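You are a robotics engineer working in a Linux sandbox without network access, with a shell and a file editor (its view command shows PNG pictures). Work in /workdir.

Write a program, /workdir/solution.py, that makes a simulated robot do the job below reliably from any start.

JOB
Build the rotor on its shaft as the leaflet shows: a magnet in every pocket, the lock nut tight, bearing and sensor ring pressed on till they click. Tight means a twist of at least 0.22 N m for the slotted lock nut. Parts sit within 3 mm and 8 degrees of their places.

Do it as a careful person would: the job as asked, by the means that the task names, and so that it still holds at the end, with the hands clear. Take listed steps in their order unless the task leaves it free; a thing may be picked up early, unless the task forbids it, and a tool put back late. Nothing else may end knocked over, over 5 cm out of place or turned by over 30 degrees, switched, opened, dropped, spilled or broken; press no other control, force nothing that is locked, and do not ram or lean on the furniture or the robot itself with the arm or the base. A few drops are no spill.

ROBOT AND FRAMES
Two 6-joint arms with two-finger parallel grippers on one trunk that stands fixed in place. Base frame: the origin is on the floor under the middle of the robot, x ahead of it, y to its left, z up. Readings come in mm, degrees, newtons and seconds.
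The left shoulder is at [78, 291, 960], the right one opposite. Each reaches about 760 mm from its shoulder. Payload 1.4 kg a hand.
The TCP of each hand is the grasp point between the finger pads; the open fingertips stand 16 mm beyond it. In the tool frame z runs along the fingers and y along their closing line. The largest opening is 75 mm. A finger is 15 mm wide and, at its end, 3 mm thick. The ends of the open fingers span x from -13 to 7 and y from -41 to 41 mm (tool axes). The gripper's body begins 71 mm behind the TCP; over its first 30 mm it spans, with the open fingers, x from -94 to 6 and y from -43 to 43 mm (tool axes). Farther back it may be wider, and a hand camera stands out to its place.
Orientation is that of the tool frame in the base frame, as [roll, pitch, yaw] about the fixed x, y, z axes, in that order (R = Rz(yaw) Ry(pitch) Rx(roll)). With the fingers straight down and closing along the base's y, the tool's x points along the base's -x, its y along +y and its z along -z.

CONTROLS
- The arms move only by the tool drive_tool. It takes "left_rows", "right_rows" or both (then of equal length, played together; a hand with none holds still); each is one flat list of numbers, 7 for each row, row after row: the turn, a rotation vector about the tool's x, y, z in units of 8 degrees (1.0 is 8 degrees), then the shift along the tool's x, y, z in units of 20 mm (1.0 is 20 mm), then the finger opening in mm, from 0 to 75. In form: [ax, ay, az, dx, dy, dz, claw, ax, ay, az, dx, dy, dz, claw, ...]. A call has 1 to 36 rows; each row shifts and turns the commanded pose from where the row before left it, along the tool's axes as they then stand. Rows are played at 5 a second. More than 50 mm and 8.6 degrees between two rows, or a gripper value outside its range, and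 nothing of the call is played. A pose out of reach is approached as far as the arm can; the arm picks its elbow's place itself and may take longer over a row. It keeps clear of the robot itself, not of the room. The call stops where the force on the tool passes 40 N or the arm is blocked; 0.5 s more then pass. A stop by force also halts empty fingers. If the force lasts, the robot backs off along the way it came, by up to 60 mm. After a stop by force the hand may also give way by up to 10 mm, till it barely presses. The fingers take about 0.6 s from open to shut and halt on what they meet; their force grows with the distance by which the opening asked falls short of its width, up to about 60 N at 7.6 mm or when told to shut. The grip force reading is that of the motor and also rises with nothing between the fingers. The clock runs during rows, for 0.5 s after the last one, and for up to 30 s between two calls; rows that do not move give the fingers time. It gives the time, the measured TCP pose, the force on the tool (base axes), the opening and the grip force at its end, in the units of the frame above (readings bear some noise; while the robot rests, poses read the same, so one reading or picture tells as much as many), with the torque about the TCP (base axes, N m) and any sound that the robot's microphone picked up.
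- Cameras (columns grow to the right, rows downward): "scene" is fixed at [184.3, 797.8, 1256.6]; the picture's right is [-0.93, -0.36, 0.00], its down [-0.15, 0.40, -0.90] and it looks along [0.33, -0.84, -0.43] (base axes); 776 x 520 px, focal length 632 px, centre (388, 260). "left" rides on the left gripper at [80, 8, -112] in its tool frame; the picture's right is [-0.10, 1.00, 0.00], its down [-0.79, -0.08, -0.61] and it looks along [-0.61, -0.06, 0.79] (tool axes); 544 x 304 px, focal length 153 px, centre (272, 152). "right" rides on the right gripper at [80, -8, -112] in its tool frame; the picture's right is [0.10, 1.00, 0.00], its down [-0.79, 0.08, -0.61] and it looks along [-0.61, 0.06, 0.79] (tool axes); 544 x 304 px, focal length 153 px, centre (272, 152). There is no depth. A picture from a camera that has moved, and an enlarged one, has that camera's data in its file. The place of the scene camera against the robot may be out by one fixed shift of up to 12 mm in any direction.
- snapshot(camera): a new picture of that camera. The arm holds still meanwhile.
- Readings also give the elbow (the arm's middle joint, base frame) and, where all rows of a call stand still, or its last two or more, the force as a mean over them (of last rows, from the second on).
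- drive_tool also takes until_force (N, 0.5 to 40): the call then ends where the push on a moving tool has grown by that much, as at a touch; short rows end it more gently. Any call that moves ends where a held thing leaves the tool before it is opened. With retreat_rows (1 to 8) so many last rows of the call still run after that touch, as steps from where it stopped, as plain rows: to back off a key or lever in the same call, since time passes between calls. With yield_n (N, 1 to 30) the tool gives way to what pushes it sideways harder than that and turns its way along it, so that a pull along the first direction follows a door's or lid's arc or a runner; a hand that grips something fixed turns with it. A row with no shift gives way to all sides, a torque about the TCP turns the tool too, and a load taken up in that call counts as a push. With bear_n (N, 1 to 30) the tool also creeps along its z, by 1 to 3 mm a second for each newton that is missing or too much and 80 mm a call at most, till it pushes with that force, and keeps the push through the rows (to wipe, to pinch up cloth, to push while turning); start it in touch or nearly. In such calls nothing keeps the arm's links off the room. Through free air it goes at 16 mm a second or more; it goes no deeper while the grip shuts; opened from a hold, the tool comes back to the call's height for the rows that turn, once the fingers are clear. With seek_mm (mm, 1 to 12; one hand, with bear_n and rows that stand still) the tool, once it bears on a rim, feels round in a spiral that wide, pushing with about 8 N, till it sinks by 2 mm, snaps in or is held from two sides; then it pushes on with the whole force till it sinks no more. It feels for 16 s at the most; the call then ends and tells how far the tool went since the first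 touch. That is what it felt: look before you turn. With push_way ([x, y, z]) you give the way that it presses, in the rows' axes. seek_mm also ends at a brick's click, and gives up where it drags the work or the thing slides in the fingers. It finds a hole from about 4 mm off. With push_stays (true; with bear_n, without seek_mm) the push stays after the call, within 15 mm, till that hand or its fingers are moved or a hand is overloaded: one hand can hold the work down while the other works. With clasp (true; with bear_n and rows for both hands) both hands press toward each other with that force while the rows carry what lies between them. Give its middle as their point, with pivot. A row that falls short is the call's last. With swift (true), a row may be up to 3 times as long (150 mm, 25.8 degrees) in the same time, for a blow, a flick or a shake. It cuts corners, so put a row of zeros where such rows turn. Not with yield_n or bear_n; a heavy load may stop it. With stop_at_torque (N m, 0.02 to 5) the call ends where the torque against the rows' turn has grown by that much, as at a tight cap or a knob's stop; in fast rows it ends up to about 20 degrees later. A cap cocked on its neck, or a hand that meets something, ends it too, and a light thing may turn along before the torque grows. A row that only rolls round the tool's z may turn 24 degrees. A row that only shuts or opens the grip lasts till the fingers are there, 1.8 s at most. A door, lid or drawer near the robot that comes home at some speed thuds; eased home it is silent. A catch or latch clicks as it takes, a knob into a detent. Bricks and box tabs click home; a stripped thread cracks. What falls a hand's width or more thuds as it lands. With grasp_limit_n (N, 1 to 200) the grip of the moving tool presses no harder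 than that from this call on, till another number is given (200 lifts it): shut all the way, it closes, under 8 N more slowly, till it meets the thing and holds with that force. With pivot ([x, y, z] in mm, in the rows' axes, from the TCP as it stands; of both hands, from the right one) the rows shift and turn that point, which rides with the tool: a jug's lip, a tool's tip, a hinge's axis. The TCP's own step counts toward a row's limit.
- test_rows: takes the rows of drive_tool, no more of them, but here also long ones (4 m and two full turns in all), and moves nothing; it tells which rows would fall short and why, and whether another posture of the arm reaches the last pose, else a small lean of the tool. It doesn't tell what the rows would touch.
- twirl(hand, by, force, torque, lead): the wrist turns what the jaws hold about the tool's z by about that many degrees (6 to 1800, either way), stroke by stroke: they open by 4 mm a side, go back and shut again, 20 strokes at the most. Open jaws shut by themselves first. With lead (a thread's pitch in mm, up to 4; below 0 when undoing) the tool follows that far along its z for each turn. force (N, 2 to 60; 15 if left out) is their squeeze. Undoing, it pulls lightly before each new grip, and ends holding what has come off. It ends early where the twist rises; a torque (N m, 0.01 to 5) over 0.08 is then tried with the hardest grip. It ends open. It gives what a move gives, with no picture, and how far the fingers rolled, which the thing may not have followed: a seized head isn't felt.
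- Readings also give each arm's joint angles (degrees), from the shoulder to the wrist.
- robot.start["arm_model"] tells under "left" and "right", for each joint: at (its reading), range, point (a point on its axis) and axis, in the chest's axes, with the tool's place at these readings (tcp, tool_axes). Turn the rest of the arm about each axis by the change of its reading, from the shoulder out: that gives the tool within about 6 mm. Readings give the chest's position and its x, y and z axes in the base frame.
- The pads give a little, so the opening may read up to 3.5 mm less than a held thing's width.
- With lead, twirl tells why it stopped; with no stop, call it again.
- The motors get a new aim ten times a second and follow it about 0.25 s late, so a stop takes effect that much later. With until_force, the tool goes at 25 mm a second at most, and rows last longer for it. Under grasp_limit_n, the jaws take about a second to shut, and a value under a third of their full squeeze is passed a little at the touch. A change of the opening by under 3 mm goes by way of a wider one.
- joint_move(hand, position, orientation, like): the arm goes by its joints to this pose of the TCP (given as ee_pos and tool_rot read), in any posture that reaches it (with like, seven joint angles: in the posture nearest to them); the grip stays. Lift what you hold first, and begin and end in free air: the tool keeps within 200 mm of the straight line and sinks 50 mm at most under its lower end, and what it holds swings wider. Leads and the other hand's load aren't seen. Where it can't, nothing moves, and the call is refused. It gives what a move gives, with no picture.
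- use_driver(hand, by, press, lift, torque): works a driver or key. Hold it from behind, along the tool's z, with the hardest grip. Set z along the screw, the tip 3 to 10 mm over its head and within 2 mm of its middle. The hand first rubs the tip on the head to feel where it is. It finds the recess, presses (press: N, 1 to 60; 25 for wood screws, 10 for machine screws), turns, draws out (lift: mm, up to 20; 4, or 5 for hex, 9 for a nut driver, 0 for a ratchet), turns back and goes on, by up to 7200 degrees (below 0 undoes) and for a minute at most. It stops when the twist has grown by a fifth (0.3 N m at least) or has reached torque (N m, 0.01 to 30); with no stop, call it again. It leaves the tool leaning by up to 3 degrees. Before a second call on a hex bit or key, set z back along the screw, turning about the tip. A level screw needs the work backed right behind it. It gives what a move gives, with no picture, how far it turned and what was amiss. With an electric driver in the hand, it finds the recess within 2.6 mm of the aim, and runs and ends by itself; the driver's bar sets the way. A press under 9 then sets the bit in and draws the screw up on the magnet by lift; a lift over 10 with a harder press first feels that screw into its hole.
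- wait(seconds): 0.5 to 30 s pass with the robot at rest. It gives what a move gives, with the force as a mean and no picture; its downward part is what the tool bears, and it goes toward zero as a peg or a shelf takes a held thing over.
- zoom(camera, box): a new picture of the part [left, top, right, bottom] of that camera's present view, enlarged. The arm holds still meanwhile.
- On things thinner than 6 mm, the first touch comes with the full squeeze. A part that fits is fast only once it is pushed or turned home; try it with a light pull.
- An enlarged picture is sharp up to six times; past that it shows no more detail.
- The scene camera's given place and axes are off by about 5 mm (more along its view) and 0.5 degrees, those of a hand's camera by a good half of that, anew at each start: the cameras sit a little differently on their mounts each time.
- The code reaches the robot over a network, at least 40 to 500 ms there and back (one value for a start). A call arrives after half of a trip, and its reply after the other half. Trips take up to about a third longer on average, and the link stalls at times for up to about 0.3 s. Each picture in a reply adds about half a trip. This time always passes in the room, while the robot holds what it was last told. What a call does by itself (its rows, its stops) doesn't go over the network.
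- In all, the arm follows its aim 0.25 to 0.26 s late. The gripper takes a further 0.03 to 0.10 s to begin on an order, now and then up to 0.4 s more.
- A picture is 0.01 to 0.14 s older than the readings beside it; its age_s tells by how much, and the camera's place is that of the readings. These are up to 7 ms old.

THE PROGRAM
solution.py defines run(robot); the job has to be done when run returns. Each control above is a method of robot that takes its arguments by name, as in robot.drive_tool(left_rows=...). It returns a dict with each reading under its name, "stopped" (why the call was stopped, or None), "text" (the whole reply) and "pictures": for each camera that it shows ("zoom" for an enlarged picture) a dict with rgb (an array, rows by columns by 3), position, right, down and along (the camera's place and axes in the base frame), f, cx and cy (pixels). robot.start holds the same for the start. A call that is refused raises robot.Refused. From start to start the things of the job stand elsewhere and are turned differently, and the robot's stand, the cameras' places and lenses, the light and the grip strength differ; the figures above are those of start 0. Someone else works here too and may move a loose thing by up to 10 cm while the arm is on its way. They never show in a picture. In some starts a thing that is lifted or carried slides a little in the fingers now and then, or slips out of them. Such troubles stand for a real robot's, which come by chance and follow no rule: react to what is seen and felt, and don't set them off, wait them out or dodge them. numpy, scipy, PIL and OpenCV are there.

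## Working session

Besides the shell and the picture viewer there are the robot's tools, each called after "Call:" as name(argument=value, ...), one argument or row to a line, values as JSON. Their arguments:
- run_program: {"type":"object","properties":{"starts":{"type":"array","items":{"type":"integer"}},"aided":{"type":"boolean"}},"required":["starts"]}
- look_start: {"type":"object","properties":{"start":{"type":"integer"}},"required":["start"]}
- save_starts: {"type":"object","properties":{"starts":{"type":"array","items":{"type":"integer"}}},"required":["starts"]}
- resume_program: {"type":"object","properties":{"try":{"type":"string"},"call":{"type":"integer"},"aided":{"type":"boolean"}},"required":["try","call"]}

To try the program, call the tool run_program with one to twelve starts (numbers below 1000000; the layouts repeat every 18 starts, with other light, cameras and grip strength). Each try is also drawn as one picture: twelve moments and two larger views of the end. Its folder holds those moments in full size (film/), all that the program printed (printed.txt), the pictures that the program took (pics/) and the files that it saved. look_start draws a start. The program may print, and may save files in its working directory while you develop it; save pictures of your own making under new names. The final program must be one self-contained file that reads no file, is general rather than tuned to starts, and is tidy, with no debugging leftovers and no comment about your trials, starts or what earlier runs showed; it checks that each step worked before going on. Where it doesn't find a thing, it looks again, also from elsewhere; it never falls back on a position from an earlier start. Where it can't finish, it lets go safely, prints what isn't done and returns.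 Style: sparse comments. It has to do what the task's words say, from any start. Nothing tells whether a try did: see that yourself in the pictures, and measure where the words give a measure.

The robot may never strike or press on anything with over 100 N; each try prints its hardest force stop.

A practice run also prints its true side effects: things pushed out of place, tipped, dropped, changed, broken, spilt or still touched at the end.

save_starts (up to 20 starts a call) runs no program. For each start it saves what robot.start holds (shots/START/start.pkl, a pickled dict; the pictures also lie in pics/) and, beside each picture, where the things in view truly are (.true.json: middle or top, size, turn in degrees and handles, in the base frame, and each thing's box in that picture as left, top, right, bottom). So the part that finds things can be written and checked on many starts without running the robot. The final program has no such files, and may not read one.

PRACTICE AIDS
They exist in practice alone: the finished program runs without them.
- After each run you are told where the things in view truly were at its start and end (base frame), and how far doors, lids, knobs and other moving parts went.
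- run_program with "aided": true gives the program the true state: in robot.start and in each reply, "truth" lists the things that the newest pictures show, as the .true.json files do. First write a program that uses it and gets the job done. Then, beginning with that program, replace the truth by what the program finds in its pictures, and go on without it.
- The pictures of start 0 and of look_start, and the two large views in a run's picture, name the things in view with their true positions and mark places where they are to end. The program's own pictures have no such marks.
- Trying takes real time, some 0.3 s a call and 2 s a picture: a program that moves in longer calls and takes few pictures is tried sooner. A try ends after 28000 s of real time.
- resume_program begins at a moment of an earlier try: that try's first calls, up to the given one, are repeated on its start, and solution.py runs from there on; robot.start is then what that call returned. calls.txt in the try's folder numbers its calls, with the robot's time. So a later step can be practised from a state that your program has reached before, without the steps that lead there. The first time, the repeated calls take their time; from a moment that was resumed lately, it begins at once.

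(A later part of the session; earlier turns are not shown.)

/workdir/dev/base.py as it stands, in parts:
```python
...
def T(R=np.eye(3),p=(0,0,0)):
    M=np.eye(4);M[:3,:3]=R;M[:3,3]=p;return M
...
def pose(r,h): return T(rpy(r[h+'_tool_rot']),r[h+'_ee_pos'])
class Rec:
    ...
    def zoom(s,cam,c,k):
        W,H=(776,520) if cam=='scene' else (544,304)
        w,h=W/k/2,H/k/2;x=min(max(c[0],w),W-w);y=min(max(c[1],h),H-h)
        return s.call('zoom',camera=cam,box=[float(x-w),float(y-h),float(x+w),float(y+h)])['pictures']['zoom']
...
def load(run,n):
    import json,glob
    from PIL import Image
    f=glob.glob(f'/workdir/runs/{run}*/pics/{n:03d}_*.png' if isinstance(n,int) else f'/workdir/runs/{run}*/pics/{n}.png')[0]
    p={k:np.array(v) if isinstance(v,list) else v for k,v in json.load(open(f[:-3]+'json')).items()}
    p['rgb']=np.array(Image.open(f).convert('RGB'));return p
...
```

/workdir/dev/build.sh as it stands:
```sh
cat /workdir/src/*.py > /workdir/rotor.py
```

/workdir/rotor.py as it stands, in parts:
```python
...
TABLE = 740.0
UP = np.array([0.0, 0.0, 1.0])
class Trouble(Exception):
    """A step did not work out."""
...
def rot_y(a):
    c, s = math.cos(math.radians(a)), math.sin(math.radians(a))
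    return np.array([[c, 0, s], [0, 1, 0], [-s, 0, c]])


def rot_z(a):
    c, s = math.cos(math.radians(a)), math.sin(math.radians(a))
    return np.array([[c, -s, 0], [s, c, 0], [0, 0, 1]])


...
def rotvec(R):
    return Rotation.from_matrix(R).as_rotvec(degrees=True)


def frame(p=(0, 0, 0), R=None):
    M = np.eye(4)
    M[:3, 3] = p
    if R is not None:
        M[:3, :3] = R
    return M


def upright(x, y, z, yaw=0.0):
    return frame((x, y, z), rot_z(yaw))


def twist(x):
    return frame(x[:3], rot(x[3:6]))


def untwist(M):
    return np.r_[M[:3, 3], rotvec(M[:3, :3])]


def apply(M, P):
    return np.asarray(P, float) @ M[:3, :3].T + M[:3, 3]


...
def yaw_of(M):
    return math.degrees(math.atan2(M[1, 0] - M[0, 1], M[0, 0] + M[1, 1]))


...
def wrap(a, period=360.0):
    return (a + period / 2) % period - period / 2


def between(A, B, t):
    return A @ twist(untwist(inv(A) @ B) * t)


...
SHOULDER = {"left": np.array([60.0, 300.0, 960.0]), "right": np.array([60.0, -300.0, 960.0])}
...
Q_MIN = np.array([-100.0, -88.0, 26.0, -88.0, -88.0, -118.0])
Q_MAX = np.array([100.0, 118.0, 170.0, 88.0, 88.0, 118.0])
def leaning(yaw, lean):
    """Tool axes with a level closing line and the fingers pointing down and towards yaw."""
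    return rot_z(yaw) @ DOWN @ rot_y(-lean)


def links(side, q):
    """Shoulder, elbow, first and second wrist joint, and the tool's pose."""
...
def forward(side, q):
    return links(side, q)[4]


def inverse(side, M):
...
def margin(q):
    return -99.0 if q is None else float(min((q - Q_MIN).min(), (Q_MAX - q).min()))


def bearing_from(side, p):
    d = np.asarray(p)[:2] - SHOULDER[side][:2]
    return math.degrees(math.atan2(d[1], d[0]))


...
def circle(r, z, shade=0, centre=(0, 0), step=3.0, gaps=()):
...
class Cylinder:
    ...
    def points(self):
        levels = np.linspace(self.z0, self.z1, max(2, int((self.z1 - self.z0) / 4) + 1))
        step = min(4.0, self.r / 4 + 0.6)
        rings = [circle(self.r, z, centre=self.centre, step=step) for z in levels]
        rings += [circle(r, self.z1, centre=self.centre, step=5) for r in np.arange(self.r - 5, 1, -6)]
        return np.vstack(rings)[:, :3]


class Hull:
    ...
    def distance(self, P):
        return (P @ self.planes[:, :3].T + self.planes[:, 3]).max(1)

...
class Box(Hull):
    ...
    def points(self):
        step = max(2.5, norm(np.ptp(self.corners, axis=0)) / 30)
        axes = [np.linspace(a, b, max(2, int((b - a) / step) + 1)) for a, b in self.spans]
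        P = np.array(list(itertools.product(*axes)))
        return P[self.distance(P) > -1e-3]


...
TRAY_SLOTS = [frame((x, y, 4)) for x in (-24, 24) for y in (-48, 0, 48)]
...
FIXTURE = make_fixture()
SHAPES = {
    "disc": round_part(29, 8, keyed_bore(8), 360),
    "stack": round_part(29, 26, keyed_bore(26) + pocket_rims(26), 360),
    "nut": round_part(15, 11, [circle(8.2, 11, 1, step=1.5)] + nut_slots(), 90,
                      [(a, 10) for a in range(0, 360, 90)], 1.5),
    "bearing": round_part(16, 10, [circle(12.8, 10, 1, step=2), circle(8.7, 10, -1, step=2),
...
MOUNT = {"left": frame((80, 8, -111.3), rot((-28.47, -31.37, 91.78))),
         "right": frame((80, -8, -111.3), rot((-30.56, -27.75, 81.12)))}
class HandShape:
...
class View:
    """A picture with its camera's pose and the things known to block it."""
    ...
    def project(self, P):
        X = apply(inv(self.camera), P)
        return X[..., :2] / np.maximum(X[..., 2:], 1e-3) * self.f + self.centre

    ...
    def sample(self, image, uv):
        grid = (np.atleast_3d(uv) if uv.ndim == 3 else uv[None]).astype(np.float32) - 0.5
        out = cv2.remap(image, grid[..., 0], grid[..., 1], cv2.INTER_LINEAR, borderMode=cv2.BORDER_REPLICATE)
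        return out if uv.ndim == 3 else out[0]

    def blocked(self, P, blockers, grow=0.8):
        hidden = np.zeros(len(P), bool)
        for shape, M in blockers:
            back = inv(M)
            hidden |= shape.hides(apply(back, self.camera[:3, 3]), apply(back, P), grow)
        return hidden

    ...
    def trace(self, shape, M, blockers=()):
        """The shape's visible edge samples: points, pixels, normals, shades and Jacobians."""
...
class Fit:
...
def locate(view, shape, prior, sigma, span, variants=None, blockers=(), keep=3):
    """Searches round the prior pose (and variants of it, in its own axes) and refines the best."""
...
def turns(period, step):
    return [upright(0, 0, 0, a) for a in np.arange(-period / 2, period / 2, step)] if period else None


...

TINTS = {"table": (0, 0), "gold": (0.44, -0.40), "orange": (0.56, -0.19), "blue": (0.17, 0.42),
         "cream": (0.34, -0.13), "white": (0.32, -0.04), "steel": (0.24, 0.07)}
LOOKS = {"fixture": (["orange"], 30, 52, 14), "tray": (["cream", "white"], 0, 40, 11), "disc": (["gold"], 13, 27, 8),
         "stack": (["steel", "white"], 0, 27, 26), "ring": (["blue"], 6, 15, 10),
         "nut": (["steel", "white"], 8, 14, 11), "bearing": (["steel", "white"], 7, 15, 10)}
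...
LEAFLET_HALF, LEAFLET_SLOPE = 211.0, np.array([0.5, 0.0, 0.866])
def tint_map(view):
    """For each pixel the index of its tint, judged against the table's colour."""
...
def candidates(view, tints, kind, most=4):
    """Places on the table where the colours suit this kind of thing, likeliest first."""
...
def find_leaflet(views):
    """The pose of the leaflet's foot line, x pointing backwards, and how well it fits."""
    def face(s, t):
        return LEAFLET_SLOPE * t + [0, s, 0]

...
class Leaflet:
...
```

View /workdir/v/a.png

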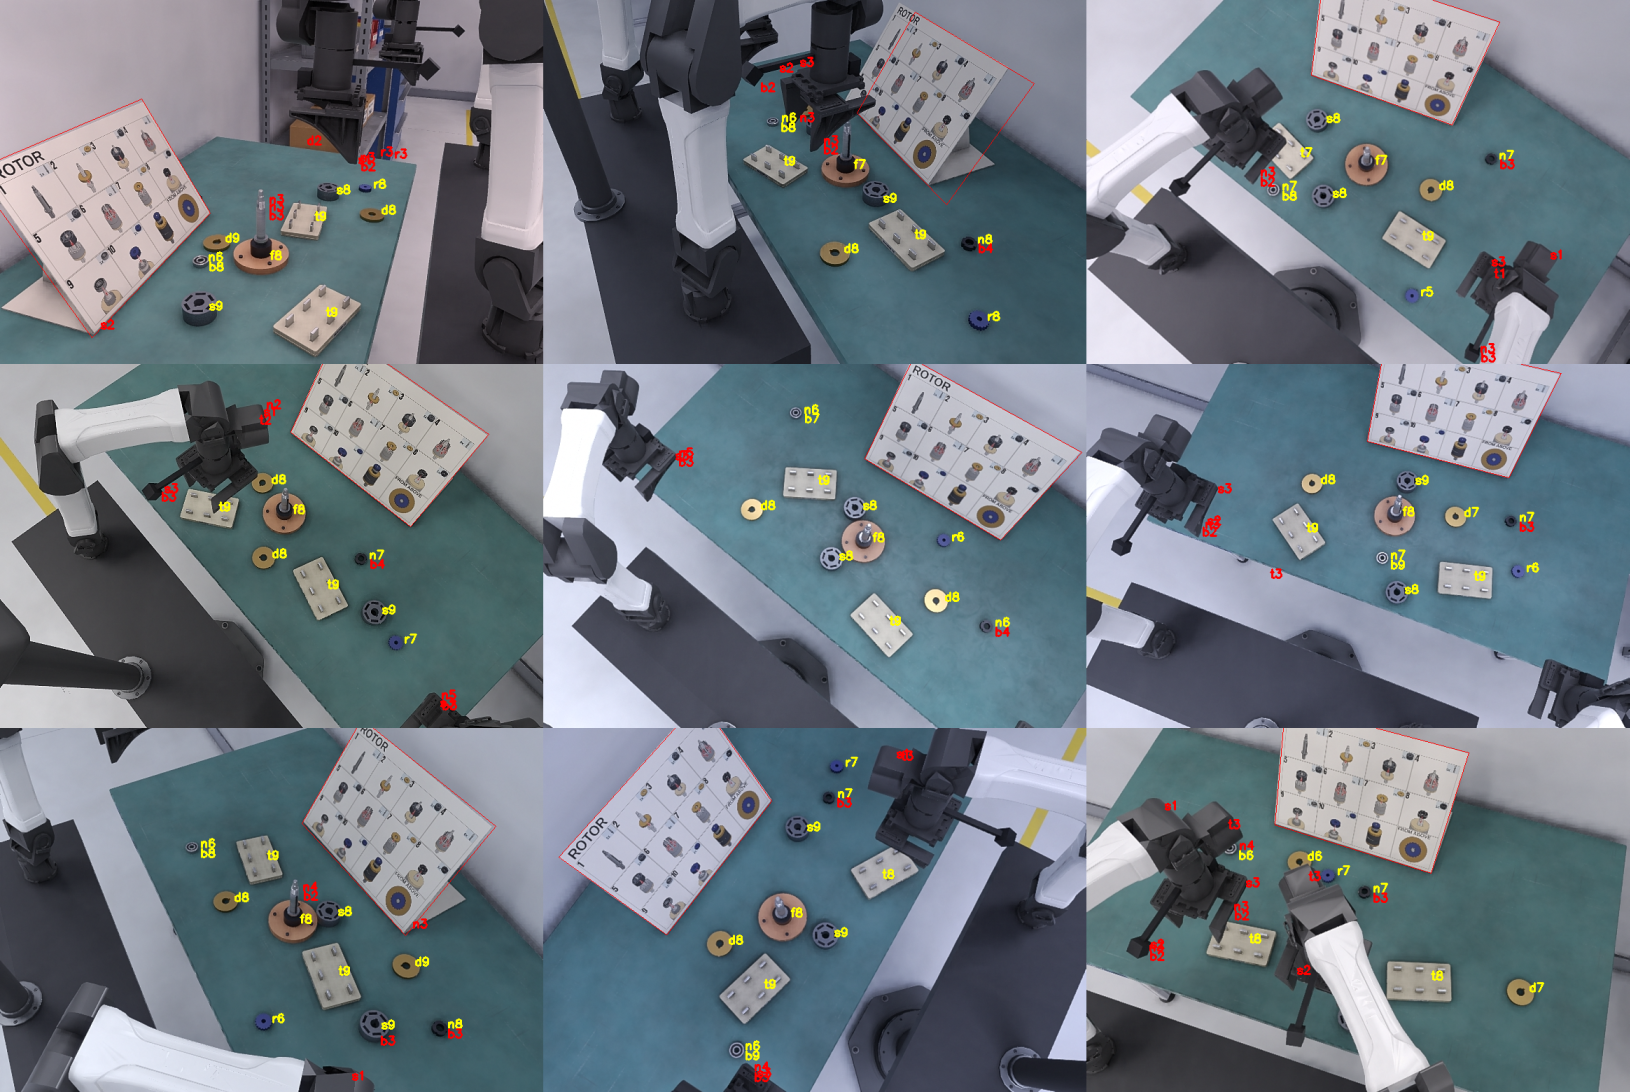

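```bash
cd /workdir && cat > dev/t5.py <<'EOF'
from t1 import *
import glob
def jac(h,q):
    M=forward(h,q);J=[]
    for j in range(6):
        N=forward(h,q+np.eye(6)[j]*.01);J.append(np.r_[(N[:3,3]-M[:3,3])/1000,np.radians(rotvec(N[:3,:3]@M[:3,:3].T))]/np.radians(.01))
    return np.array(J).T
if __name__=='__main__':
  rows=[]
  for f in sorted(glob.glob('/workdir/runs/00[5-9]*/log.pkl')):
    for n,k,e in pickle.load(open(f,'rb')):
        if n=='drive_tool' and 'cmd' in e and 'reach' not in e['text']:
            for h in('left','right'):
                if h+'_rows' in k:
                    q=inverse(h,base.pose(e,h));c=inverse(h,e['cmd'][h])
                    if c is None:continue
                    tau=-jac(h,q).T@np.r_[e[h+'_contact_force'],e[h+'_ft_torque']]
                    rows.append(np.r_[int(f[14:17]),c-q,tau])
  rows=np.array(rows)
  for r in np.unique(rows[:,0]):
    a=rows[rows[:,0]==r];print(r,len(a))
    for j in range(6):
        if len(a)>5:p=np.polyfit(a[:,1+j],a[:,7+j],1);print('  ',j,p,(a[:,7+j]-np.polyval(p,a[:,1+j])).std().round(3),np.percentile(a[:,1+j],[2,15,50,85,98]))
  for s in (10,15,17,4,0):
    d=pickle.load(open(f'/workdir/shots/{s}/start.pkl','rb'));v=View(d['pictures']['scene'])
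    L=np.log(cv2.GaussianBlur(v.rgb,(0,0),.7)+8);C=np.dstack([L[...,0]-L[...,1],L[...,2]-L[...,1]]);g=C[(C[...,0]<-.1)&(abs(C[...,1]-.07)<.22)];C=C-np.median(g,0)
    tn=tint_map(v);c=candidates(v,tn,'fixture');print(s,c)
    if c:
        f=locate(v,FIXTURE,upright(*c[0],740),[20,20,2,.5,.5,10],12,turns(90,6));print(f.score,np.percentile(v.sample(C,v.project(apply(f.pose,circle(35,14)[:,:3]))),[20,50,80],axis=0).T)
EOF
python3 dev/t5.py
```

```text
5.0 4
6.0 9
   0 [-0.    0.04] 0.149 [-0.17 -0.02  0.56 20.66 20.84]
   1 [ 0.01 -0.14] 0.281 [-1.22 -0.05  1.1  25.42 41.15]
   2 [-0.01 -0.22] 0.498 [-54.36 -21.07  -1.9    0.04   0.45]
   3 [ 0.01 -0.  ] 0.323 [-6.55 -3.52 -0.46  1.5  14.59]
   4 [-0.08  0.02] 0.099 [-0.39 -0.35  0.05  0.7   0.71]
   5 [-0.   -0.05] 0.053 [-26.84 -20.53  -2.07  -0.03   0.02]
7.0 30
   0 [ 0.38 -0.05] 0.165 [-0.57 -0.44  0.27  0.47  0.57]
   1 [-0.24 -0.09] 0.243 [-2.07 -1.42  0.34  1.23  1.54]
   2 [0.93 0.03] 0.342 [-1.54 -1.25 -0.54  0.91  1.29]
   3 [-0.81 -0.09] 0.246 [-1.18 -0.87  0.2   0.84  1.17]
   4 [ 0.11 -0.03] 0.081 [-0.8  -0.68  0.51  0.91  0.93]
   5 [0.01 0.01] 0.031 [-0.92 -0.74  0.2   0.85  0.93]
8.0 50
   0 [ 0.33 -0.05] 0.218 [-0.69 -0.48 -0.25  0.2   0.43]
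   1 [ 0.05 -0.18] 0.394 [-1.7  -0.89  1.03  1.33  1.5 ]
   2 [ 0.7  -0.01] 0.342 [-1.81 -1.66 -1.05  0.07  1.38]
   3 [ 0.01 -0.43] 0.507 [-1.43 -1.29 -0.74  0.91  2.98]
   4 [ 0.08 -0.01] 0.096 [-1.1  -0.86 -0.49 -0.03  0.91]
   5 [0.02 0.01] 0.029 [-1.28 -1.   -0.68 -0.18  1.1 ]
9.0 7
   0 [0.62 0.16] 0.114 [0.09 0.11 0.12 0.15 0.19]
   1 [-1.34  0.48] 0.077 [0.1  0.11 0.15 0.21 0.21]
   2 [ 0.94 -0.16] 0.151 [0.51 0.53 0.73 0.8  0.83]
   3 [-0.37 -0.11] 0.124 [-1.07 -1.06 -0.77 -0.74 -0.68]
   4 [-0.04  0.16] 0.043 [0.54 0.54 0.68 0.85 1.12]
   5 [ 0.05 -0.04] 0.024 [-0.71 -0.62 -0.51  0.58  0.88]
10 []
15 []
17 []
4 [array([526.,  40.])]
0.8136059921475319 [[ 0.47  0.47  0.48]
 [-0.15 -0.15 -0.14]]
0 [array([464., 134.])]
0.8129557619418154 [[ 0.48  0.52  0.53]
 [-0.23 -0.21 -0.07]]
```

```bash
cd /workdir && sed -i 's/"orange": (0.56, -0.19)/"orange": (0.45, -0.16)/; s/"cream": (0.34, -0.13)/"cream": (0.32, -0.11)/' src/d_survey.py && cat > src/e_arm.py <<'EOF'
# ---------------------------------------------------------------- one arm

PLAY = np.array([0.18, 0.0, 0.0, 0.06, 0.16, 0.18])
FRICTION_LAG = np.array([0.35, 1.25, 1.1, 0.9, 0.8, 0.85])
STIFFNESS = np.array([1.4, 1.4, 1.4, 0.7, 0.175, 0.175])  # N m per degree
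USUAL_SAG = np.array([0.0, 0.0, 0.2, 0.4, 0.35, 0.0])  # degrees per N m
PARK = np.array([0.0, -12.0, 100.0, 75.0, 0.0, 0.0])


def jacobian(side, q):
    """Shift (mm) and turn (degrees) of the tool, in base axes, for one degree of each joint."""
    shoulder, elbow, knuckle, wrist, M = links(side, q)
    swing = rot_z(q[0])
    axes = np.array([UP, swing[:, 1], swing[:, 1], swing[:, 1],
                     swing @ rot_y(q[1] + q[2] + q[3] - 180)[:, 0], -M[:3, 2]])
    pivots = np.array([SHOULDER[side], shoulder, elbow, knuckle, wrist, wrist])
    return np.vstack([np.radians(np.cross(axes, M[:3, 3] - pivots)).T, axes.T])


def torques(side, q, force):
    """Joint torques (N m) from a force at the TCP."""
    return np.degrees(jacobian(side, q)[:3].T @ force) / 1000


def own_weight(side, q):
    """Rough joint torques (N m) from the arm's own weight."""
    shoulder, elbow, knuckle, wrist, M = links(side, q)
    out, across = rot_z(q[0])[:, 0], rot_z(q[0])[:, 1]
    hand = apply(M, [-40, 0, -100])
    masses = [((shoulder + elbow) / 2, 1.0), ((elbow + knuckle) / 2, 1.0), ((knuckle + wrist) / 2, 0.5), (hand, 0.8)]
    pitch = [sum(m * (c - p) @ out for c, m in masses[i:]) for i, p in enumerate((shoulder, elbow, knuckle))]
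    roll = -0.8 * ((hand - wrist) @ across) * math.cos(math.radians(q[1] + q[2] + q[3] - 180))
    return np.array([0, *pitch, roll, 0]) * 9.81e-3


class Arm:
    """Tracks what was commanded, where the links truly are, and how friction makes them trail."""

    def __init__(self, robot, side):
        self.robot, self.side = robot, side
        self.errors = np.zeros(18)
        self.mount = MOUNT[side]
        self.lag = {1: FRICTION_LAG.copy(), -1: FRICTION_LAG.copy()}
        self.play, self.way = np.zeros(6), np.ones(6)
        self.opening, self.weight = 75.0, 0.0
        self.held, self.grip = None, None
        self.q = None
        self.read(robot.start)
        self.aim = self.q.copy()

    def read(self, reply):
        R = Rotation.from_euler("xyz", reply[self.side + "_tool_rot"], degrees=True).as_matrix()
        q = inverse(self.side, frame(reply[self.side + "_ee_pos"], R))
        if q is not None:
            if self.q is not None:
                self.play = np.clip(self.play + q - self.q, -PLAY, PLAY)
            self.q = q
        self.width = reply[self.side + "_gripper_width"]
        self.reply = reply
        return reply

    @property
    def joints(self):
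        return self.q - self.play

    def bend(self, q, errors):
        return errors[:6] + (USUAL_SAG + errors[6:12]) * own_weight(self.side, q)

    def pose_at(self, q, errors=None):
        errors = self.errors if errors is None else errors
        return forward(self.side, q + self.bend(q, errors)) @ twist(errors[12:])

    @property
    def pose(self):
        return self.pose_at(self.joints)

    def solve(self, M):
        true = inverse(self.side, M @ inv(twist(self.errors[12:])))
        if true is None:
            return None
        return true - self.bend(true - self.bend(true, self.errors), self.errors)

    def sag(self, q):
        return torques(self.side, q, -UP * self.weight) / STIFFNESS

    def send(self, aims, openings=None, **options):
        """Commands these joint angles, one row each."""
        openings = [self.opening] * len(aims) if openings is None else openings
        rows, last = [], self.aim
        for aim, opening in zip(aims, openings):
            aim = np.clip(aim, Q_MIN - [0, 0, 8, 0, 0, 0], Q_MAX)
            step = untwist(inv(forward(self.side, last)) @ forward(self.side, aim))
            n = max(1, math.ceil(norm(step[:3]) / 47), math.ceil(norm(step[3:]) / 8.2))
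            for a, b in itertools.pairwise(np.linspace(last, aim, n + 1)):
                step = untwist(inv(forward(self.side, a)) @ forward(self.side, b))
                rows.append([*(step[3:] / 8), *(step[:3] / 20), opening])
            last = aim
        self.aim, self.opening = last, openings[-1]
        for i in range(0, len(rows), 36):
            flat = [float(x) for row in rows[i:i + 36] for x in row]
            reply = self.read(self.robot.drive_tool(**{self.side + "_rows": flat}, **options))
            if reply["stopped"] or "out of reach" in reply["text"]:
                self.aim = self.q - self.sag(self.q)
                return False
        return True

    def lead(self, path, moving=True):
        """Commands that make the links follow a path of joint angles in spite of friction and play."""
        aims, last = [], self.joints
        slack = self.aim - self.q + self.sag(self.q)
        way, stirred = self.way.copy(), np.zeros(6, bool)
        for q in path:
            go = (abs(q - last) > 0.02) & moving
            way, last, stirred = np.where(go, np.sign(q - last), way), np.where(go, q, last), stirred | go
            lag = np.where(way > 0, self.lag[1], self.lag[-1])
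            lag = np.where(abs(q - self.joints) < 0.5, np.maximum(lag, way * slack), lag)
            aims.append(np.where(stirred, q + way * (PLAY + lag) - self.sag(q), self.aim))
        self.way = way
        return aims

    def follow(self, path, speed=40.0, moving=True, learn=True, **options):
        """Moves through these joint angles, easing in and out; speed is in mm per row."""
        path = np.vstack([self.joints, path])
        poses = [forward(self.side, q) for q in path]
        steps = [untwist(inv(a) @ b) for a, b in itertools.pairwise(poses)]
        marks = np.cumsum([0] + [max(norm(s[:3]) / speed, norm(s[3:]) / 7.5, 1e-6) for s in steps])
        n = math.ceil(1.4 * marks[-1]) + 1
        t = np.arange(1, n + 1) / n
        t = (0.2 * t + 0.8 * t * t * (3 - 2 * t)) * marks[-1]
        before = self.q
        aims = self.lead(np.array([np.interp(t, marks, column) for column in path.T]).T, moving)
        done = self.send(aims + aims[-1:] * 2, **options)
        if done and learn:
            trail = (self.aim - self.q + self.sag(self.q)) * self.way
            for j in np.flatnonzero((self.q - before) * self.way > 0.25):
                lag = self.lag[self.way[j]]
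                lag[j] += 0.3 * np.clip(trail[j] - lag[j], -0.5, 0.5)
        return done

    def line(self, goal):
        """Joint angles along the straight way from here to this pose."""
        start = self.pose
        step = untwist(inv(start) @ goal)
        n = max(1, math.ceil(norm(step[:3]) / 6), math.ceil(norm(step[3:]) / 4))
        path = [self.solve(between(start, goal, k / n)) for k in range(1, n + 1)]
        if min(map(margin, path)) < 0:
            raise Trouble("a pose is out of reach")
        return path

    def move(self, goal, speed=15.0, **options):
        return self.follow(self.line(goal), speed, **options)

    def jump(self, q):
        """Goes to these joint angles by an absolute command, after which the command is known again."""
        M = forward(self.side, q)
        angles = Rotation.from_matrix(M[:3, :3]).as_euler("xyz", degrees=True)
        self.robot.joint_move(hand=self.side, position=M[:3, 3].tolist(), orientation=angles.tolist())
        self.aim = np.array(q, float)
        self.read(self.robot.wait(seconds=0.8))

    def fingers(self, opening, limit=None):
        options = {} if limit is None else {"grasp_limit_n": limit}
        self.send([self.aim] * 3, [float(opening)] * 3, **options)


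EOF
cat > src/f_job.py <<'EOF'
# ---------------------------------------------------------------- the bench

NEEDED = {"tray": 2, "stack": 2, "disc": 2, "bearing": 1, "ring": 1, "nut": 1}
LEAST_SCORE = {"ring": 0.45}
FLAT = [20, 20, 2, 0.7, 0.7, 20]


class Part:
    def __init__(self, kind, pose):
        self.kind, self.pose = kind, pose
        self.shape = FIXTURE if kind == "fixture" else SHAPES[kind]
        self.built = kind == "fixture"
        self.tray, self.slot = None, None

    @property
    def spot(self):
        return self.pose[:2, 3]

    def outer_points(self):
        return apply(self.pose, self.shape.cloud()[::7])


def levelled(M, z=TABLE):
    return upright(M[0, 3], M[1, 3], z, yaw_of(M))


def zoom_box(view, points, most=6.0):
    uv = view.project(points)
    low, high = uv.min(0), uv.max(0)
    half = view.size / 2 * np.clip(((high - low) / view.size).max(), 1 / most, 1)
    middle = np.clip((low + high) / 2, half, view.size - half)
    return [float(x) for x in (*(middle - half), *(middle + half))]


def padded(points, pad):
    return np.vstack([points + pad * d for d in np.vstack([np.eye(3), -np.eye(3)])])


class Bench:
    """What stands where, and the two arms that work on it."""

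    def __init__(self, robot):
        self.robot = robot
        self.arms = {side: Arm(robot, side) for side in SHOULDER}
        self.lens = {name: View(picture) for name, picture in robot.start["pictures"].items()}
        u, _, vt = np.linalg.svd(self.lens["scene"].camera[:3, :3])
        self.lens["scene"].camera[:3, :3] = u @ vt
        self.parts, self.fixture, self.leaflet = [], None, None

    def all(self, kind, built=False):
        return [p for p in self.parts if p.kind == kind and p.built == built]

    def standing(self):
        held = [arm.held for arm in self.arms.values()]
        return [p for p in self.parts if p not in held]

    # ---- looking

    def look(self, camera, points=None, most=6.0):
        """A picture from this camera, enlarged on the given points."""
        lens, arm = self.lens[camera], self.arms.get(camera)
        if arm:
            lens.camera = arm.pose @ arm.mount
        if points is None:
            picture = self.robot.snapshot(camera=camera)["pictures"][camera]
        else:
            picture = self.robot.zoom(camera=camera, box=zoom_box(lens, points, most))["pictures"]["zoom"]
        view = View(picture, lens.camera.copy())
        if arm:
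            view.blockers.append((HandShape(arm.width), arm.pose))
        if self.leaflet is not None:
            view.blockers.append((Leaflet(), self.leaflet))
        return view

    def blockers(self, *but):
        return [(p.shape, p.pose) for p in self.parts if p not in but]

    def identify(self, camera, kind, spot):
        """Takes a close look at a place, and gives the part if one of this kind lies there."""
        part = Part(kind, upright(*spot, TABLE))
        view = self.look(camera, padded(part.outer_points(), 25), 4)
        fit = locate(view, part.shape, part.pose, [25, 25, 3, 1, 1, 10], 16, turns(part.shape.symmetry, 6),
                     self.blockers(), keep=6)
        part.pose = levelled(fit.pose)
        return part if fit.score > LEAST_SCORE.get(kind, 0.6) and fit.count > 40 else None

    def search(self, camera, kinds):
        """Adds those missing parts of these kinds that this camera shows."""
        view = self.look(camera)
        tints = tint_map(view)
        for kind in kinds:
            for spot in candidates(view, tints, kind, 5):
                if sum(p.kind == kind for p in self.parts) >= NEEDED.get(kind, 1):
                    break
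                if view.blocked(np.array([[*spot, TABLE + LOOKS[kind][3]]]), view.blockers + self.blockers()).any():
                    continue
                if any(norm(p.spot - spot) < 25 for p in self.parts if p.kind != "magnet"):
                    continue
                part = self.identify(camera, kind, spot)
                if part:
                    self.parts.append(part)
        return view, tints

    def missing(self):
        return [kind for kind, n in NEEDED.items() if sum(p.kind == kind for p in self.parts) < n]

    def viewpoints(self):
        """Moves the arms from one lookout to the next, giving the camera that has a new view."""
        yield "scene"
        for x, y, z, yaw in ((330, 200, 1010, -25), (330, 380, 1010, 20), (430, 60, 990, -10), (430, 330, 960, -45)):
            for side, sign in (("left", 1), ("right", -1)):
                arm = self.arms[side]
                q = arm.solve(frame((x, y * sign, z), leaning(yaw * sign, 0 if x < 400 else 15)))
                if margin(q) > 2 and not arm.held:
                    self.travel(arm, q, 0)
                    yield side
            yield "scene"

    def survey(self):
        for arm in self.arms.values():
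            arm.jump(self.park_joints(arm))
        for camera in self.viewpoints():
            self.search(camera, ["fixture"])
            if self.parts:
                break
        else:
            raise Trouble("the fixture was not found")
        self.fixture = self.parts[0]
        views = self.calibrate()
        views.append(self.look("scene"))
        self.leaflet, _ = find_leaflet([(view, tint_map(view)) for view in views])
        for camera in self.viewpoints():
            self.search(camera, self.missing())
            if not self.missing():
                break
        else:
            raise Trouble("not found: " + ", ".join(self.missing()))
        for tray in self.all("tray"):
            for slot in TRAY_SLOTS:
                magnet = Part("magnet", tray.pose @ slot)
                magnet.tray, magnet.slot = tray, slot
                self.parts.append(magnet)

    # ---- calibration

    def calibrate_mount(self, arm):
        """Finds the camera's place on the hand from the sight of the open fingers."""
        hand = HandShape(arm.width)
        view = self.look(arm.side, padded(apply(arm.pose, [(0, -50, 16), (0, 50, 16), (0, 0, -35)]), 8), 3)
        view.blockers = []
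        fit = locate(view, hand, arm.pose, [5, 5, 5, 0.4, 0.4, 0.4], 12)
        if fit.score > 0.7:
            arm.mount = inv(fit.pose) @ view.camera
        return fit.score > 0.7

    def lookouts(self, arm):
        centre = self.fixture.pose[:3, 3]
        out = bearing_from(arm.side, centre)
        for turn, lean, z, near in ((0, 0, 990, 230), (50, 15, 950, 90), (75, 25, 960, 70), (0, 40, 935, 70),
                                    (-70, 25, 960, 70), (-35, 10, 945, 110), (15, 5, 900, 180)):
            for back in range(near, 300, 15):
                p = centre - rot_z(out + turn / 2)[:, 0] * back
                q = arm.solve(frame((p[0], p[1], z), leaning(out + turn, lean)))
                if margin(q) > 3:
                    yield q
                    break

    def calibrate(self):
        """Fits each arm's joint errors, and the fixture's pose, to views of the fixture."""
        sightings, close_views, wide_views = [], [], []
        scene_spot = self.fixture.spot.copy()
        tilts = [twist([0, 0, 0, a, b, 0]) for a in (-4, -2, 0, 2, 4) for b in (-4, -2, 0, 2, 4)]
        for arm in self.arms.values():
            arm.fingers(75)
            calibrated = False
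            for k, q in enumerate(list(self.lookouts(arm))):
                self.travel(arm, q)
                calibrated = calibrated or self.calibrate_mount(arm)
                if k == 0:
                    wide_views.append((arm, arm.joints, self.look(arm.side)))
                pad = 50 if k < 2 else 20
                view = self.look(arm.side, padded(self.fixture.outer_points(), pad), 3)
                fit = locate(view, FIXTURE, self.fixture.pose, [20, 20, 20, 4, 4, 10], pad + 10, turns(90, 6))
                fit = locate(view, FIXTURE, fit.pose, [20, 20, 20, 4, 4, 10], 8, tilts, keep=4)
                if fit.score > 0.65 and calibrated:
                    sightings.append((arm, arm.joints, inv(arm.pose) @ fit.pose))
                    close_views.append((view, fit.pose))
                    self.adjust(sightings, scene_spot)
            if sum(s[0] is arm for s in sightings) < 3:
                raise Trouble(f"the {arm.side} camera gets no clear view of the fixture")
        self.fixture.pose = self.fixture.pose @ upright(0, 0, 0, self.key_turn(close_views))
        self.lens["scene"].camera[:2, 3] += self.fixture.spot - scene_spot
        self.park(arm)
        for arm, q, view in wide_views:
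            view.camera = arm.pose_at(q) @ arm.mount
        return [view for _, _, view in wide_views]

    def adjust(self, sightings, scene_spot):
        spread = np.repeat([2.5, 0.15, 0.7, 0.25], [6, 6, 3, 3])
        arms = list(self.arms.values())

        def misfit(x):
            errors = dict(zip(arms, x[3:].reshape(2, 18)))
            rows = [(x[:2] - scene_spot) / 15] + [e / spread for e in errors.values()]
            for arm, q, seen in sightings:
                d = untwist(inv(upright(x[0], x[1], TABLE, x[2])) @ arm.pose_at(q, errors[arm]) @ seen)
                d[5] = wrap(d[5], 90)
                rows.append(d / [0.6, 0.6, 0.5, 0.15, 0.15, 0.2])
            return np.concatenate(rows)

        start = np.r_[self.fixture.spot, yaw_of(self.fixture.pose), arms[0].errors, arms[1].errors]
        x = least_squares(misfit, start, loss="soft_l1", max_nfev=15).x
        self.fixture.pose = upright(x[0], x[1], TABLE, x[2])
        arms[0].errors, arms[1].errors = x[3:].reshape(2, 18)

    def key_turn(self, close_views):
        """Which of the four gaps between the bolts the shaft's black key faces."""
        darkness = {turn: [0.4] for turn in (0, 90, 180, 270)}
        key = np.array([(10.2, 0, z) for z in range(60, 106, 5)])
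        for view, seen in close_views:
            base = apply(seen, circle(33, 14)[:, :3])
            light = np.median(view.sample(view.rgb, view.project(base)))
            for turn, marks in darkness.items():
                M = seen @ upright(0, 0, 0, turn - 90 * round(wrap(yaw_of(seen) - yaw_of(self.fixture.pose)) / 90))
                P = apply(M, key)
                P = P[~view.blocked(P, view.blockers + [(Cylinder(8.7, 38, 116), M)], 0.6)]
                if len(P) > 3:
                    marks.append(np.mean(view.sample(view.rgb, view.project(P)).mean(1) < 0.4 * light))
        return max(darkness, key=lambda turn: np.mean(darkness[turn]))

    # ---- getting about

    def obstacles(self, *but):
        clouds = [apply(p.pose, p.shape.cloud()) for p in self.standing() if p not in but]
        if self.leaflet is not None:
            rim = [LEAFLET_SLOPE * t + [0, s * LEAFLET_HALF, 0] for s in (-1, 1) for t in range(0, 306, 8)]
            clouds.append(apply(self.leaflet, rim))
        return np.vstack(clouds) if clouds else np.zeros((0, 3))

    def clearance(self, M, width, cloud, load=None):
        """Room between the hand at this pose and the things; the hand's body counts as 5 mm larger."""
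        hand = HandShape(width)
        P = apply(inv(M), cloud)
        P = P[(abs(P - [0, 0, -85]) < [130, 90, 145]).all(1)]
        room = [25.0]
        if len(P):
            room += [hull.distance(P - shift).min() for hull, shift in hand.pieces]
            room += [hull.distance(P).min() - 5 for hull, _ in hand.body]
        corners = apply(M, hand.corners())
        room.append(corners[-32:, 2].min() - TABLE - 5)
        if load is not None:
            carried = apply(M, load)
            corners = np.vstack([corners, carried])
            if len(P):
                room.append(norm(P[:, None] - load[None], axis=2).min() - 5)
        if self.leaflet is not None:
            room.append(Leaflet.face.distance(apply(inv(self.leaflet), corners)).min() - 3)
        return min(room)

    def park_joints(self, arm):
        return PARK + [35 if arm.side == "left" else -35, 0, 0, 0, 0, 0]

    def park(self, arm):
        if abs(arm.joints - self.park_joints(arm)).max() > 6:
            self.follow_route(arm, self.park_joints(arm))

    def travel(self, arm, goal, opening=None):
        """Takes the arm through free air to these joint angles, with the other one out of the way."""
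        for other in self.arms.values():
            if other is not arm:
                self.park(other)
        if opening is not None:
            arm.opening = float(opening)
        self.follow_route(arm, goal)

    def follow_route(self, arm, goal):
        def lifted(q, z):
            p = arm.pose_at(q)[:3, 3] - SHOULDER[arm.side]
            return q - [0, max(0.0, math.degrees((z - SHOULDER[arm.side][2] - p[2]) / norm(p))), 0, 0, 0, 0]

        def drawn_in(q):
            return np.r_[q[0], PARK[1:4], q[4:]]

        start, cloud = arm.joints, self.obstacles()
        load = apply(arm.grip, arm.held.shape.cloud()[::23]) if arm.held else None
        width = max(arm.width, arm.opening)

        def room(q):
            M = arm.pose_at(q)
            return min(self.clearance(M, width, cloud, load), M[2, 3] - TABLE - 20)

        routes = [[goal]] + [[lifted(start, z), lifted(goal, z), goal] for z in (860, 950, 1010)]
        routes += [[lifted(start, z), drawn_in(start), drawn_in(goal), lifted(goal, z), goal] for z in (950, 0)]
        ends, best = (room(start), room(goal)), None
        for route in routes:
            path = [q for a, b in itertools.pairwise([start] + route)
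                    for q in np.linspace(a, b, int(abs((b - a) * [1, 1, 0.7, 0.5, 0.4, 0.3]).max() / 1.5) + 2)[1:]]
            places = np.array([forward(arm.side, q)[:3, 3] for q in [start] + path])
            gone = np.cumsum(norm(np.diff(places, axis=0), axis=1))
            wanted = np.minimum(20, np.minimum(ends[0] + 0.15 * gone, ends[1] + 0.15 * (gone[-1] - gone))) - 2
            spare = min(room(q) - w for q, w in zip(path, wanted))
            if best is None or spare > best[0]:
                best = spare, path
            if spare >= 0:
                break
        if not arm.follow(best[1]):
            arm.jump(lifted(arm.q, 960))
            raise Trouble(f"the {arm.side} arm was stopped on its way")


EOF
sh dev/build.sh
cat > dev/wrap.py <<'EOF'
"""dev harness: logs calls, draws fits, keeps checkpoints"""
import sys,os,time,pickle,json,traceback,io,glob
sys.path.insert(0,'/workdir');sys.path.insert(0,'/workdir/dev')
import numpy as np,cv2
import rotor
np.set_printoptions(precision=2,suppress=True,linewidth=220)
class S: n=0;log=None;calls=[];t0=0;bench=None;robot=None;truth=None;k=0
def log(*a):
    print(f'[{S.n}]',*a,file=S.log,flush=True)
class Proxy:
    def __init__(s,r): s._r=r;s.start=r.start;s.Refused=r.Refused
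    def __getattr__(s,name):
        if name.startswith('_'): raise AttributeError(name)
        f=getattr(s._r,name)
        def call(**k):
            t=time.time();S.n+=1
            try:r=f(**k)
            except Exception as e: log('REFUSED',name,e);raise
            e={a:b for a,b in r.items() if a!='pictures'}
            if r.get('pictures'): e['pictures']={c:{a:b for a,b in p.items() if a!='rgb'} for c,p in r['pictures'].items()}
            if r.get('truth'): S.truth=r['truth']
            S.calls.append((S.n,name,k,e,time.time()-t))
            if r.get('stopped') or 'reach' in r.get('text','') or 'ound' in r.get('text',''): log('TEXT',name,r.get('stopped'),'|',' / '.join(l for l in r['text'].split('\n') if not l.startswith(('left_','right_','chest','time_s')))[:400])
            return r
        return call
class P(pickle.Pickler):
    def persistent_id(s,o):
        if isinstance(o,Proxy):return 'robot'
        if isinstance(o,rotor.Shape): return 'fixture' if o is rotor.FIXTURE else [k for k,v in rotor.SHAPES.items() if v is o][0]
class U(pickle.Unpickler):
    def persistent_load(s,i): return S.robot if i=='robot' else rotor.FIXTURE if i=='fixture' else rotor.SHAPES[i]
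def checkpoint(b,tag=''):
    os.makedirs('ck',exist_ok=True);P(open(f'ck/{S.n}.pkl','wb')).dump(b);log('CHECKPOINT',tag,'real %.0f'%(time.time()-S.t0))
def restore(run,n):
    S.n=n;return U(open(glob.glob(f'/workdir/runs/{run}*/ck/{n}.pkl')[0],'rb')).load()
def draw(view,items,k=2):
    im=cv2.resize(np.clip(view.rgb,0,255).astype('uint8'),None,fx=k,fy=k,interpolation=cv2.INTER_CUBIC)
    for shape,M,bl,col in items:
        for a in view.trace(shape,M,bl)[0]: cv2.circle(im,(int(a[0]*k),int(a[1]*k)),1,col,-1)
    return im
def name_of(shape): return 'fixture' if shape is rotor.FIXTURE else ([k for k,v in rotor.SHAPES.items() if v is shape]+[type(shape).__name__])[0]
def hook():
    loc=rotor.locate
    def locate(view,shape,prior,sigma,span,variants=None,blockers=(),keep=3):
        f=loc(view,shape,prior,sigma,span,variants,blockers,keep)
        log('  fit',name_of(shape),'%.2f'%f.score,f.count,rotor.untwist(np.linalg.inv(prior)@f.pose))
        view.__dict__.setdefault('drawn',{})[name_of(shape),tuple((f.pose[:3,3]/15).round())]=(shape,f.pose,blockers,(255,0,0) if f.score>.5 else (255,255,0))
        os.makedirs('fit',exist_ok=True);cv2.imwrite(f'fit/{view.__dict__.setdefault("num",S.n)}.jpg',draw(view,view.drawn.values())[...,::-1],[1,85])
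        S.k+=1;P(open(f'fit/{view.num}_{S.k}.pkl','wb')).dump((dict(f=view.f,cx=view.centre[0],cy=view.centre[1]),view.camera,view.blockers,shape,prior,sigma,span,variants,blockers,keep,f))
        return f
    rotor.locate=locate
    fol=rotor.Arm.follow
    def follow(s,path,*a,**k):
        q0=s.joints;r=fol(s,path,*a,**k);g=np.atleast_2d(path)[-1]
        log('  mv',s.side[0],'dq',(g-q0).round(1),'err',s.joints-g,'mm',s.pose[:3,3]-s.pose_at(g)[:3,3]);return r
    rotor.Arm.follow=follow
def main(robot,body):
    S.log=open('log.txt','w');S.t0=time.time();S.robot=Proxy(robot);S.n=0;S.calls=[]
    if not getattr(rotor,'hooked',0): hook();rotor.hooked=1
    try: body(S.robot)
    except Exception: t=traceback.format_exc();log(t);print(t[-600:])
    pickle.dump(S.calls,open('calls.pkl','wb'));print('calls',S.n,'real %.0f'%(time.time()-S.t0),'in calls %.0f'%sum(c[4] for c in S.calls))
EOF
cat > solution.py <<'EOF'
import sys;sys.path.insert(0,'/workdir/dev')
from wrap import *
from rotor import *
def body(robot):
    b=Bench(robot)
    b.survey()
    for p in b.parts:
        if p.kind!='magnet':log(p.kind,p.spot,round(yaw_of(p.pose),1))
    log('leaflet',b.leaflet[:2,3],yaw_of(b.leaflet))
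    for a in b.arms.values(): log(a.errors,untwist(inv(MOUNT[a.side])@a.mount),a.lag)
    checkpoint(b)
    log(robot.zoom(camera='left',box=[250.,100.,300.,200.])['pictures']['zoom']['rgb'].shape)
def run(robot): main(robot,body)
EOF
python3 -c "
from rotor import *
print(forward('left',PARK+[35,0,0,0,0,0]))"; python3 dev/t4.py | cut -c1-150 | grep -c fixture
```

```text
[[-7.83358996e-01 -5.73576436e-01  2.39496880e-01  2.53358880e+02]
 [-5.48513874e-01  8.19152044e-01  1.67697520e-01  4.35391346e+02]
 [-2.92371705e-01  0.00000000e+00 -9.56304756e-01  1.04408041e+03]
 [ 0.00000000e+00  0.00000000e+00  0.00000000e+00  1.00000000e+00]]
17
```

Call:
run_program(
  starts=[0],
)

```text
start 0: the program ran to its end; ended at 141 s after 88 calls; force stops 0; side effects: none; picture: runs/010_start0/film.png
truly, at the start (base frame, mm): balance disc middle [587.0, 90.0, 744.0], turned -92.0 degrees; lamination stack middle [512.0, 292.0, 753.0], turned 83.0 degrees; magnet blank middle [313.0, 284.0, 756.0], turned -18.0 degrees; magnet blank middle [299.0, 238.0, 756.0], turned -18.0 degrees; magnet blank middle [284.0, 192.0, 756.0], turned -18.0 degrees; magnet blank middle [359.0, 269.0, 756.0], turned -18.0 degrees; magnet blank middle [344.0, 224.0, 756.0], turned -18.0 degrees; magnet blank middle [330.0, 178.0, 756.0], turned -18.0 degrees; lamination stack middle [427.0, -228.0, 753.0], turned -92.0 degrees; magnet blank middle [412.0, -28.0, 756.0], turned 7.0 degrees; magnet blank middle [418.0, -75.0, 756.0], turned 7.0 degrees; magnet blank middle [424.0, -123.0, 756.0], turned 7.0 degrees; magnet blank middle [460.0, -22.0, 756.0], turned 7.0 degrees; magnet blank middle [465.0, -69.0, 756.0], turned 7.0 degrees; magnet blank middle [471.0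, -117.0, 756.0], turned 7.0 degrees; balance disc middle [301.0, -160.0, 744.0], turned 87.0 degrees
truly, at the end (base frame, mm): balance disc middle [587.0, 90.0, 744.0], turned -92.0 degrees; lamination stack middle [512.0, 292.0, 753.0], turned 83.0 degrees; magnet blank middle [313.0, 284.0, 756.0], turned -18.0 degrees; magnet blank middle [299.0, 238.0, 756.0], turned -18.0 degrees; magnet blank middle [284.0, 192.0, 756.0], turned -18.0 degrees; magnet blank middle [359.0, 269.0, 756.0], turned -18.0 degrees; magnet blank middle [344.0, 224.0, 756.0], turned -18.0 degrees; magnet blank middle [330.0, 178.0, 756.0], turned -18.0 degrees; lamination stack middle [427.0, -228.0, 753.0], turned -92.0 degrees; magnet blank middle [412.0, -28.0, 756.0], turned 7.0 degrees; magnet blank middle [418.0, -75.0, 756.0], turned 7.0 degrees; magnet blank middle [424.0, -123.0, 756.0], turned 7.0 degrees; magnet blank middle [460.0, -22.0, 756.0], turned 7.0 degrees; magnet blank middle [465.0, -69.0, 756.0], turned 7.0 degrees; magnet blank middle [471.0, -117.0, 756.0], turned 7.0 degrees; balance disc middle [301.0, -160.0, 744.0], turned 87.0 degrees
calls 88 real 145 in calls 128
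```

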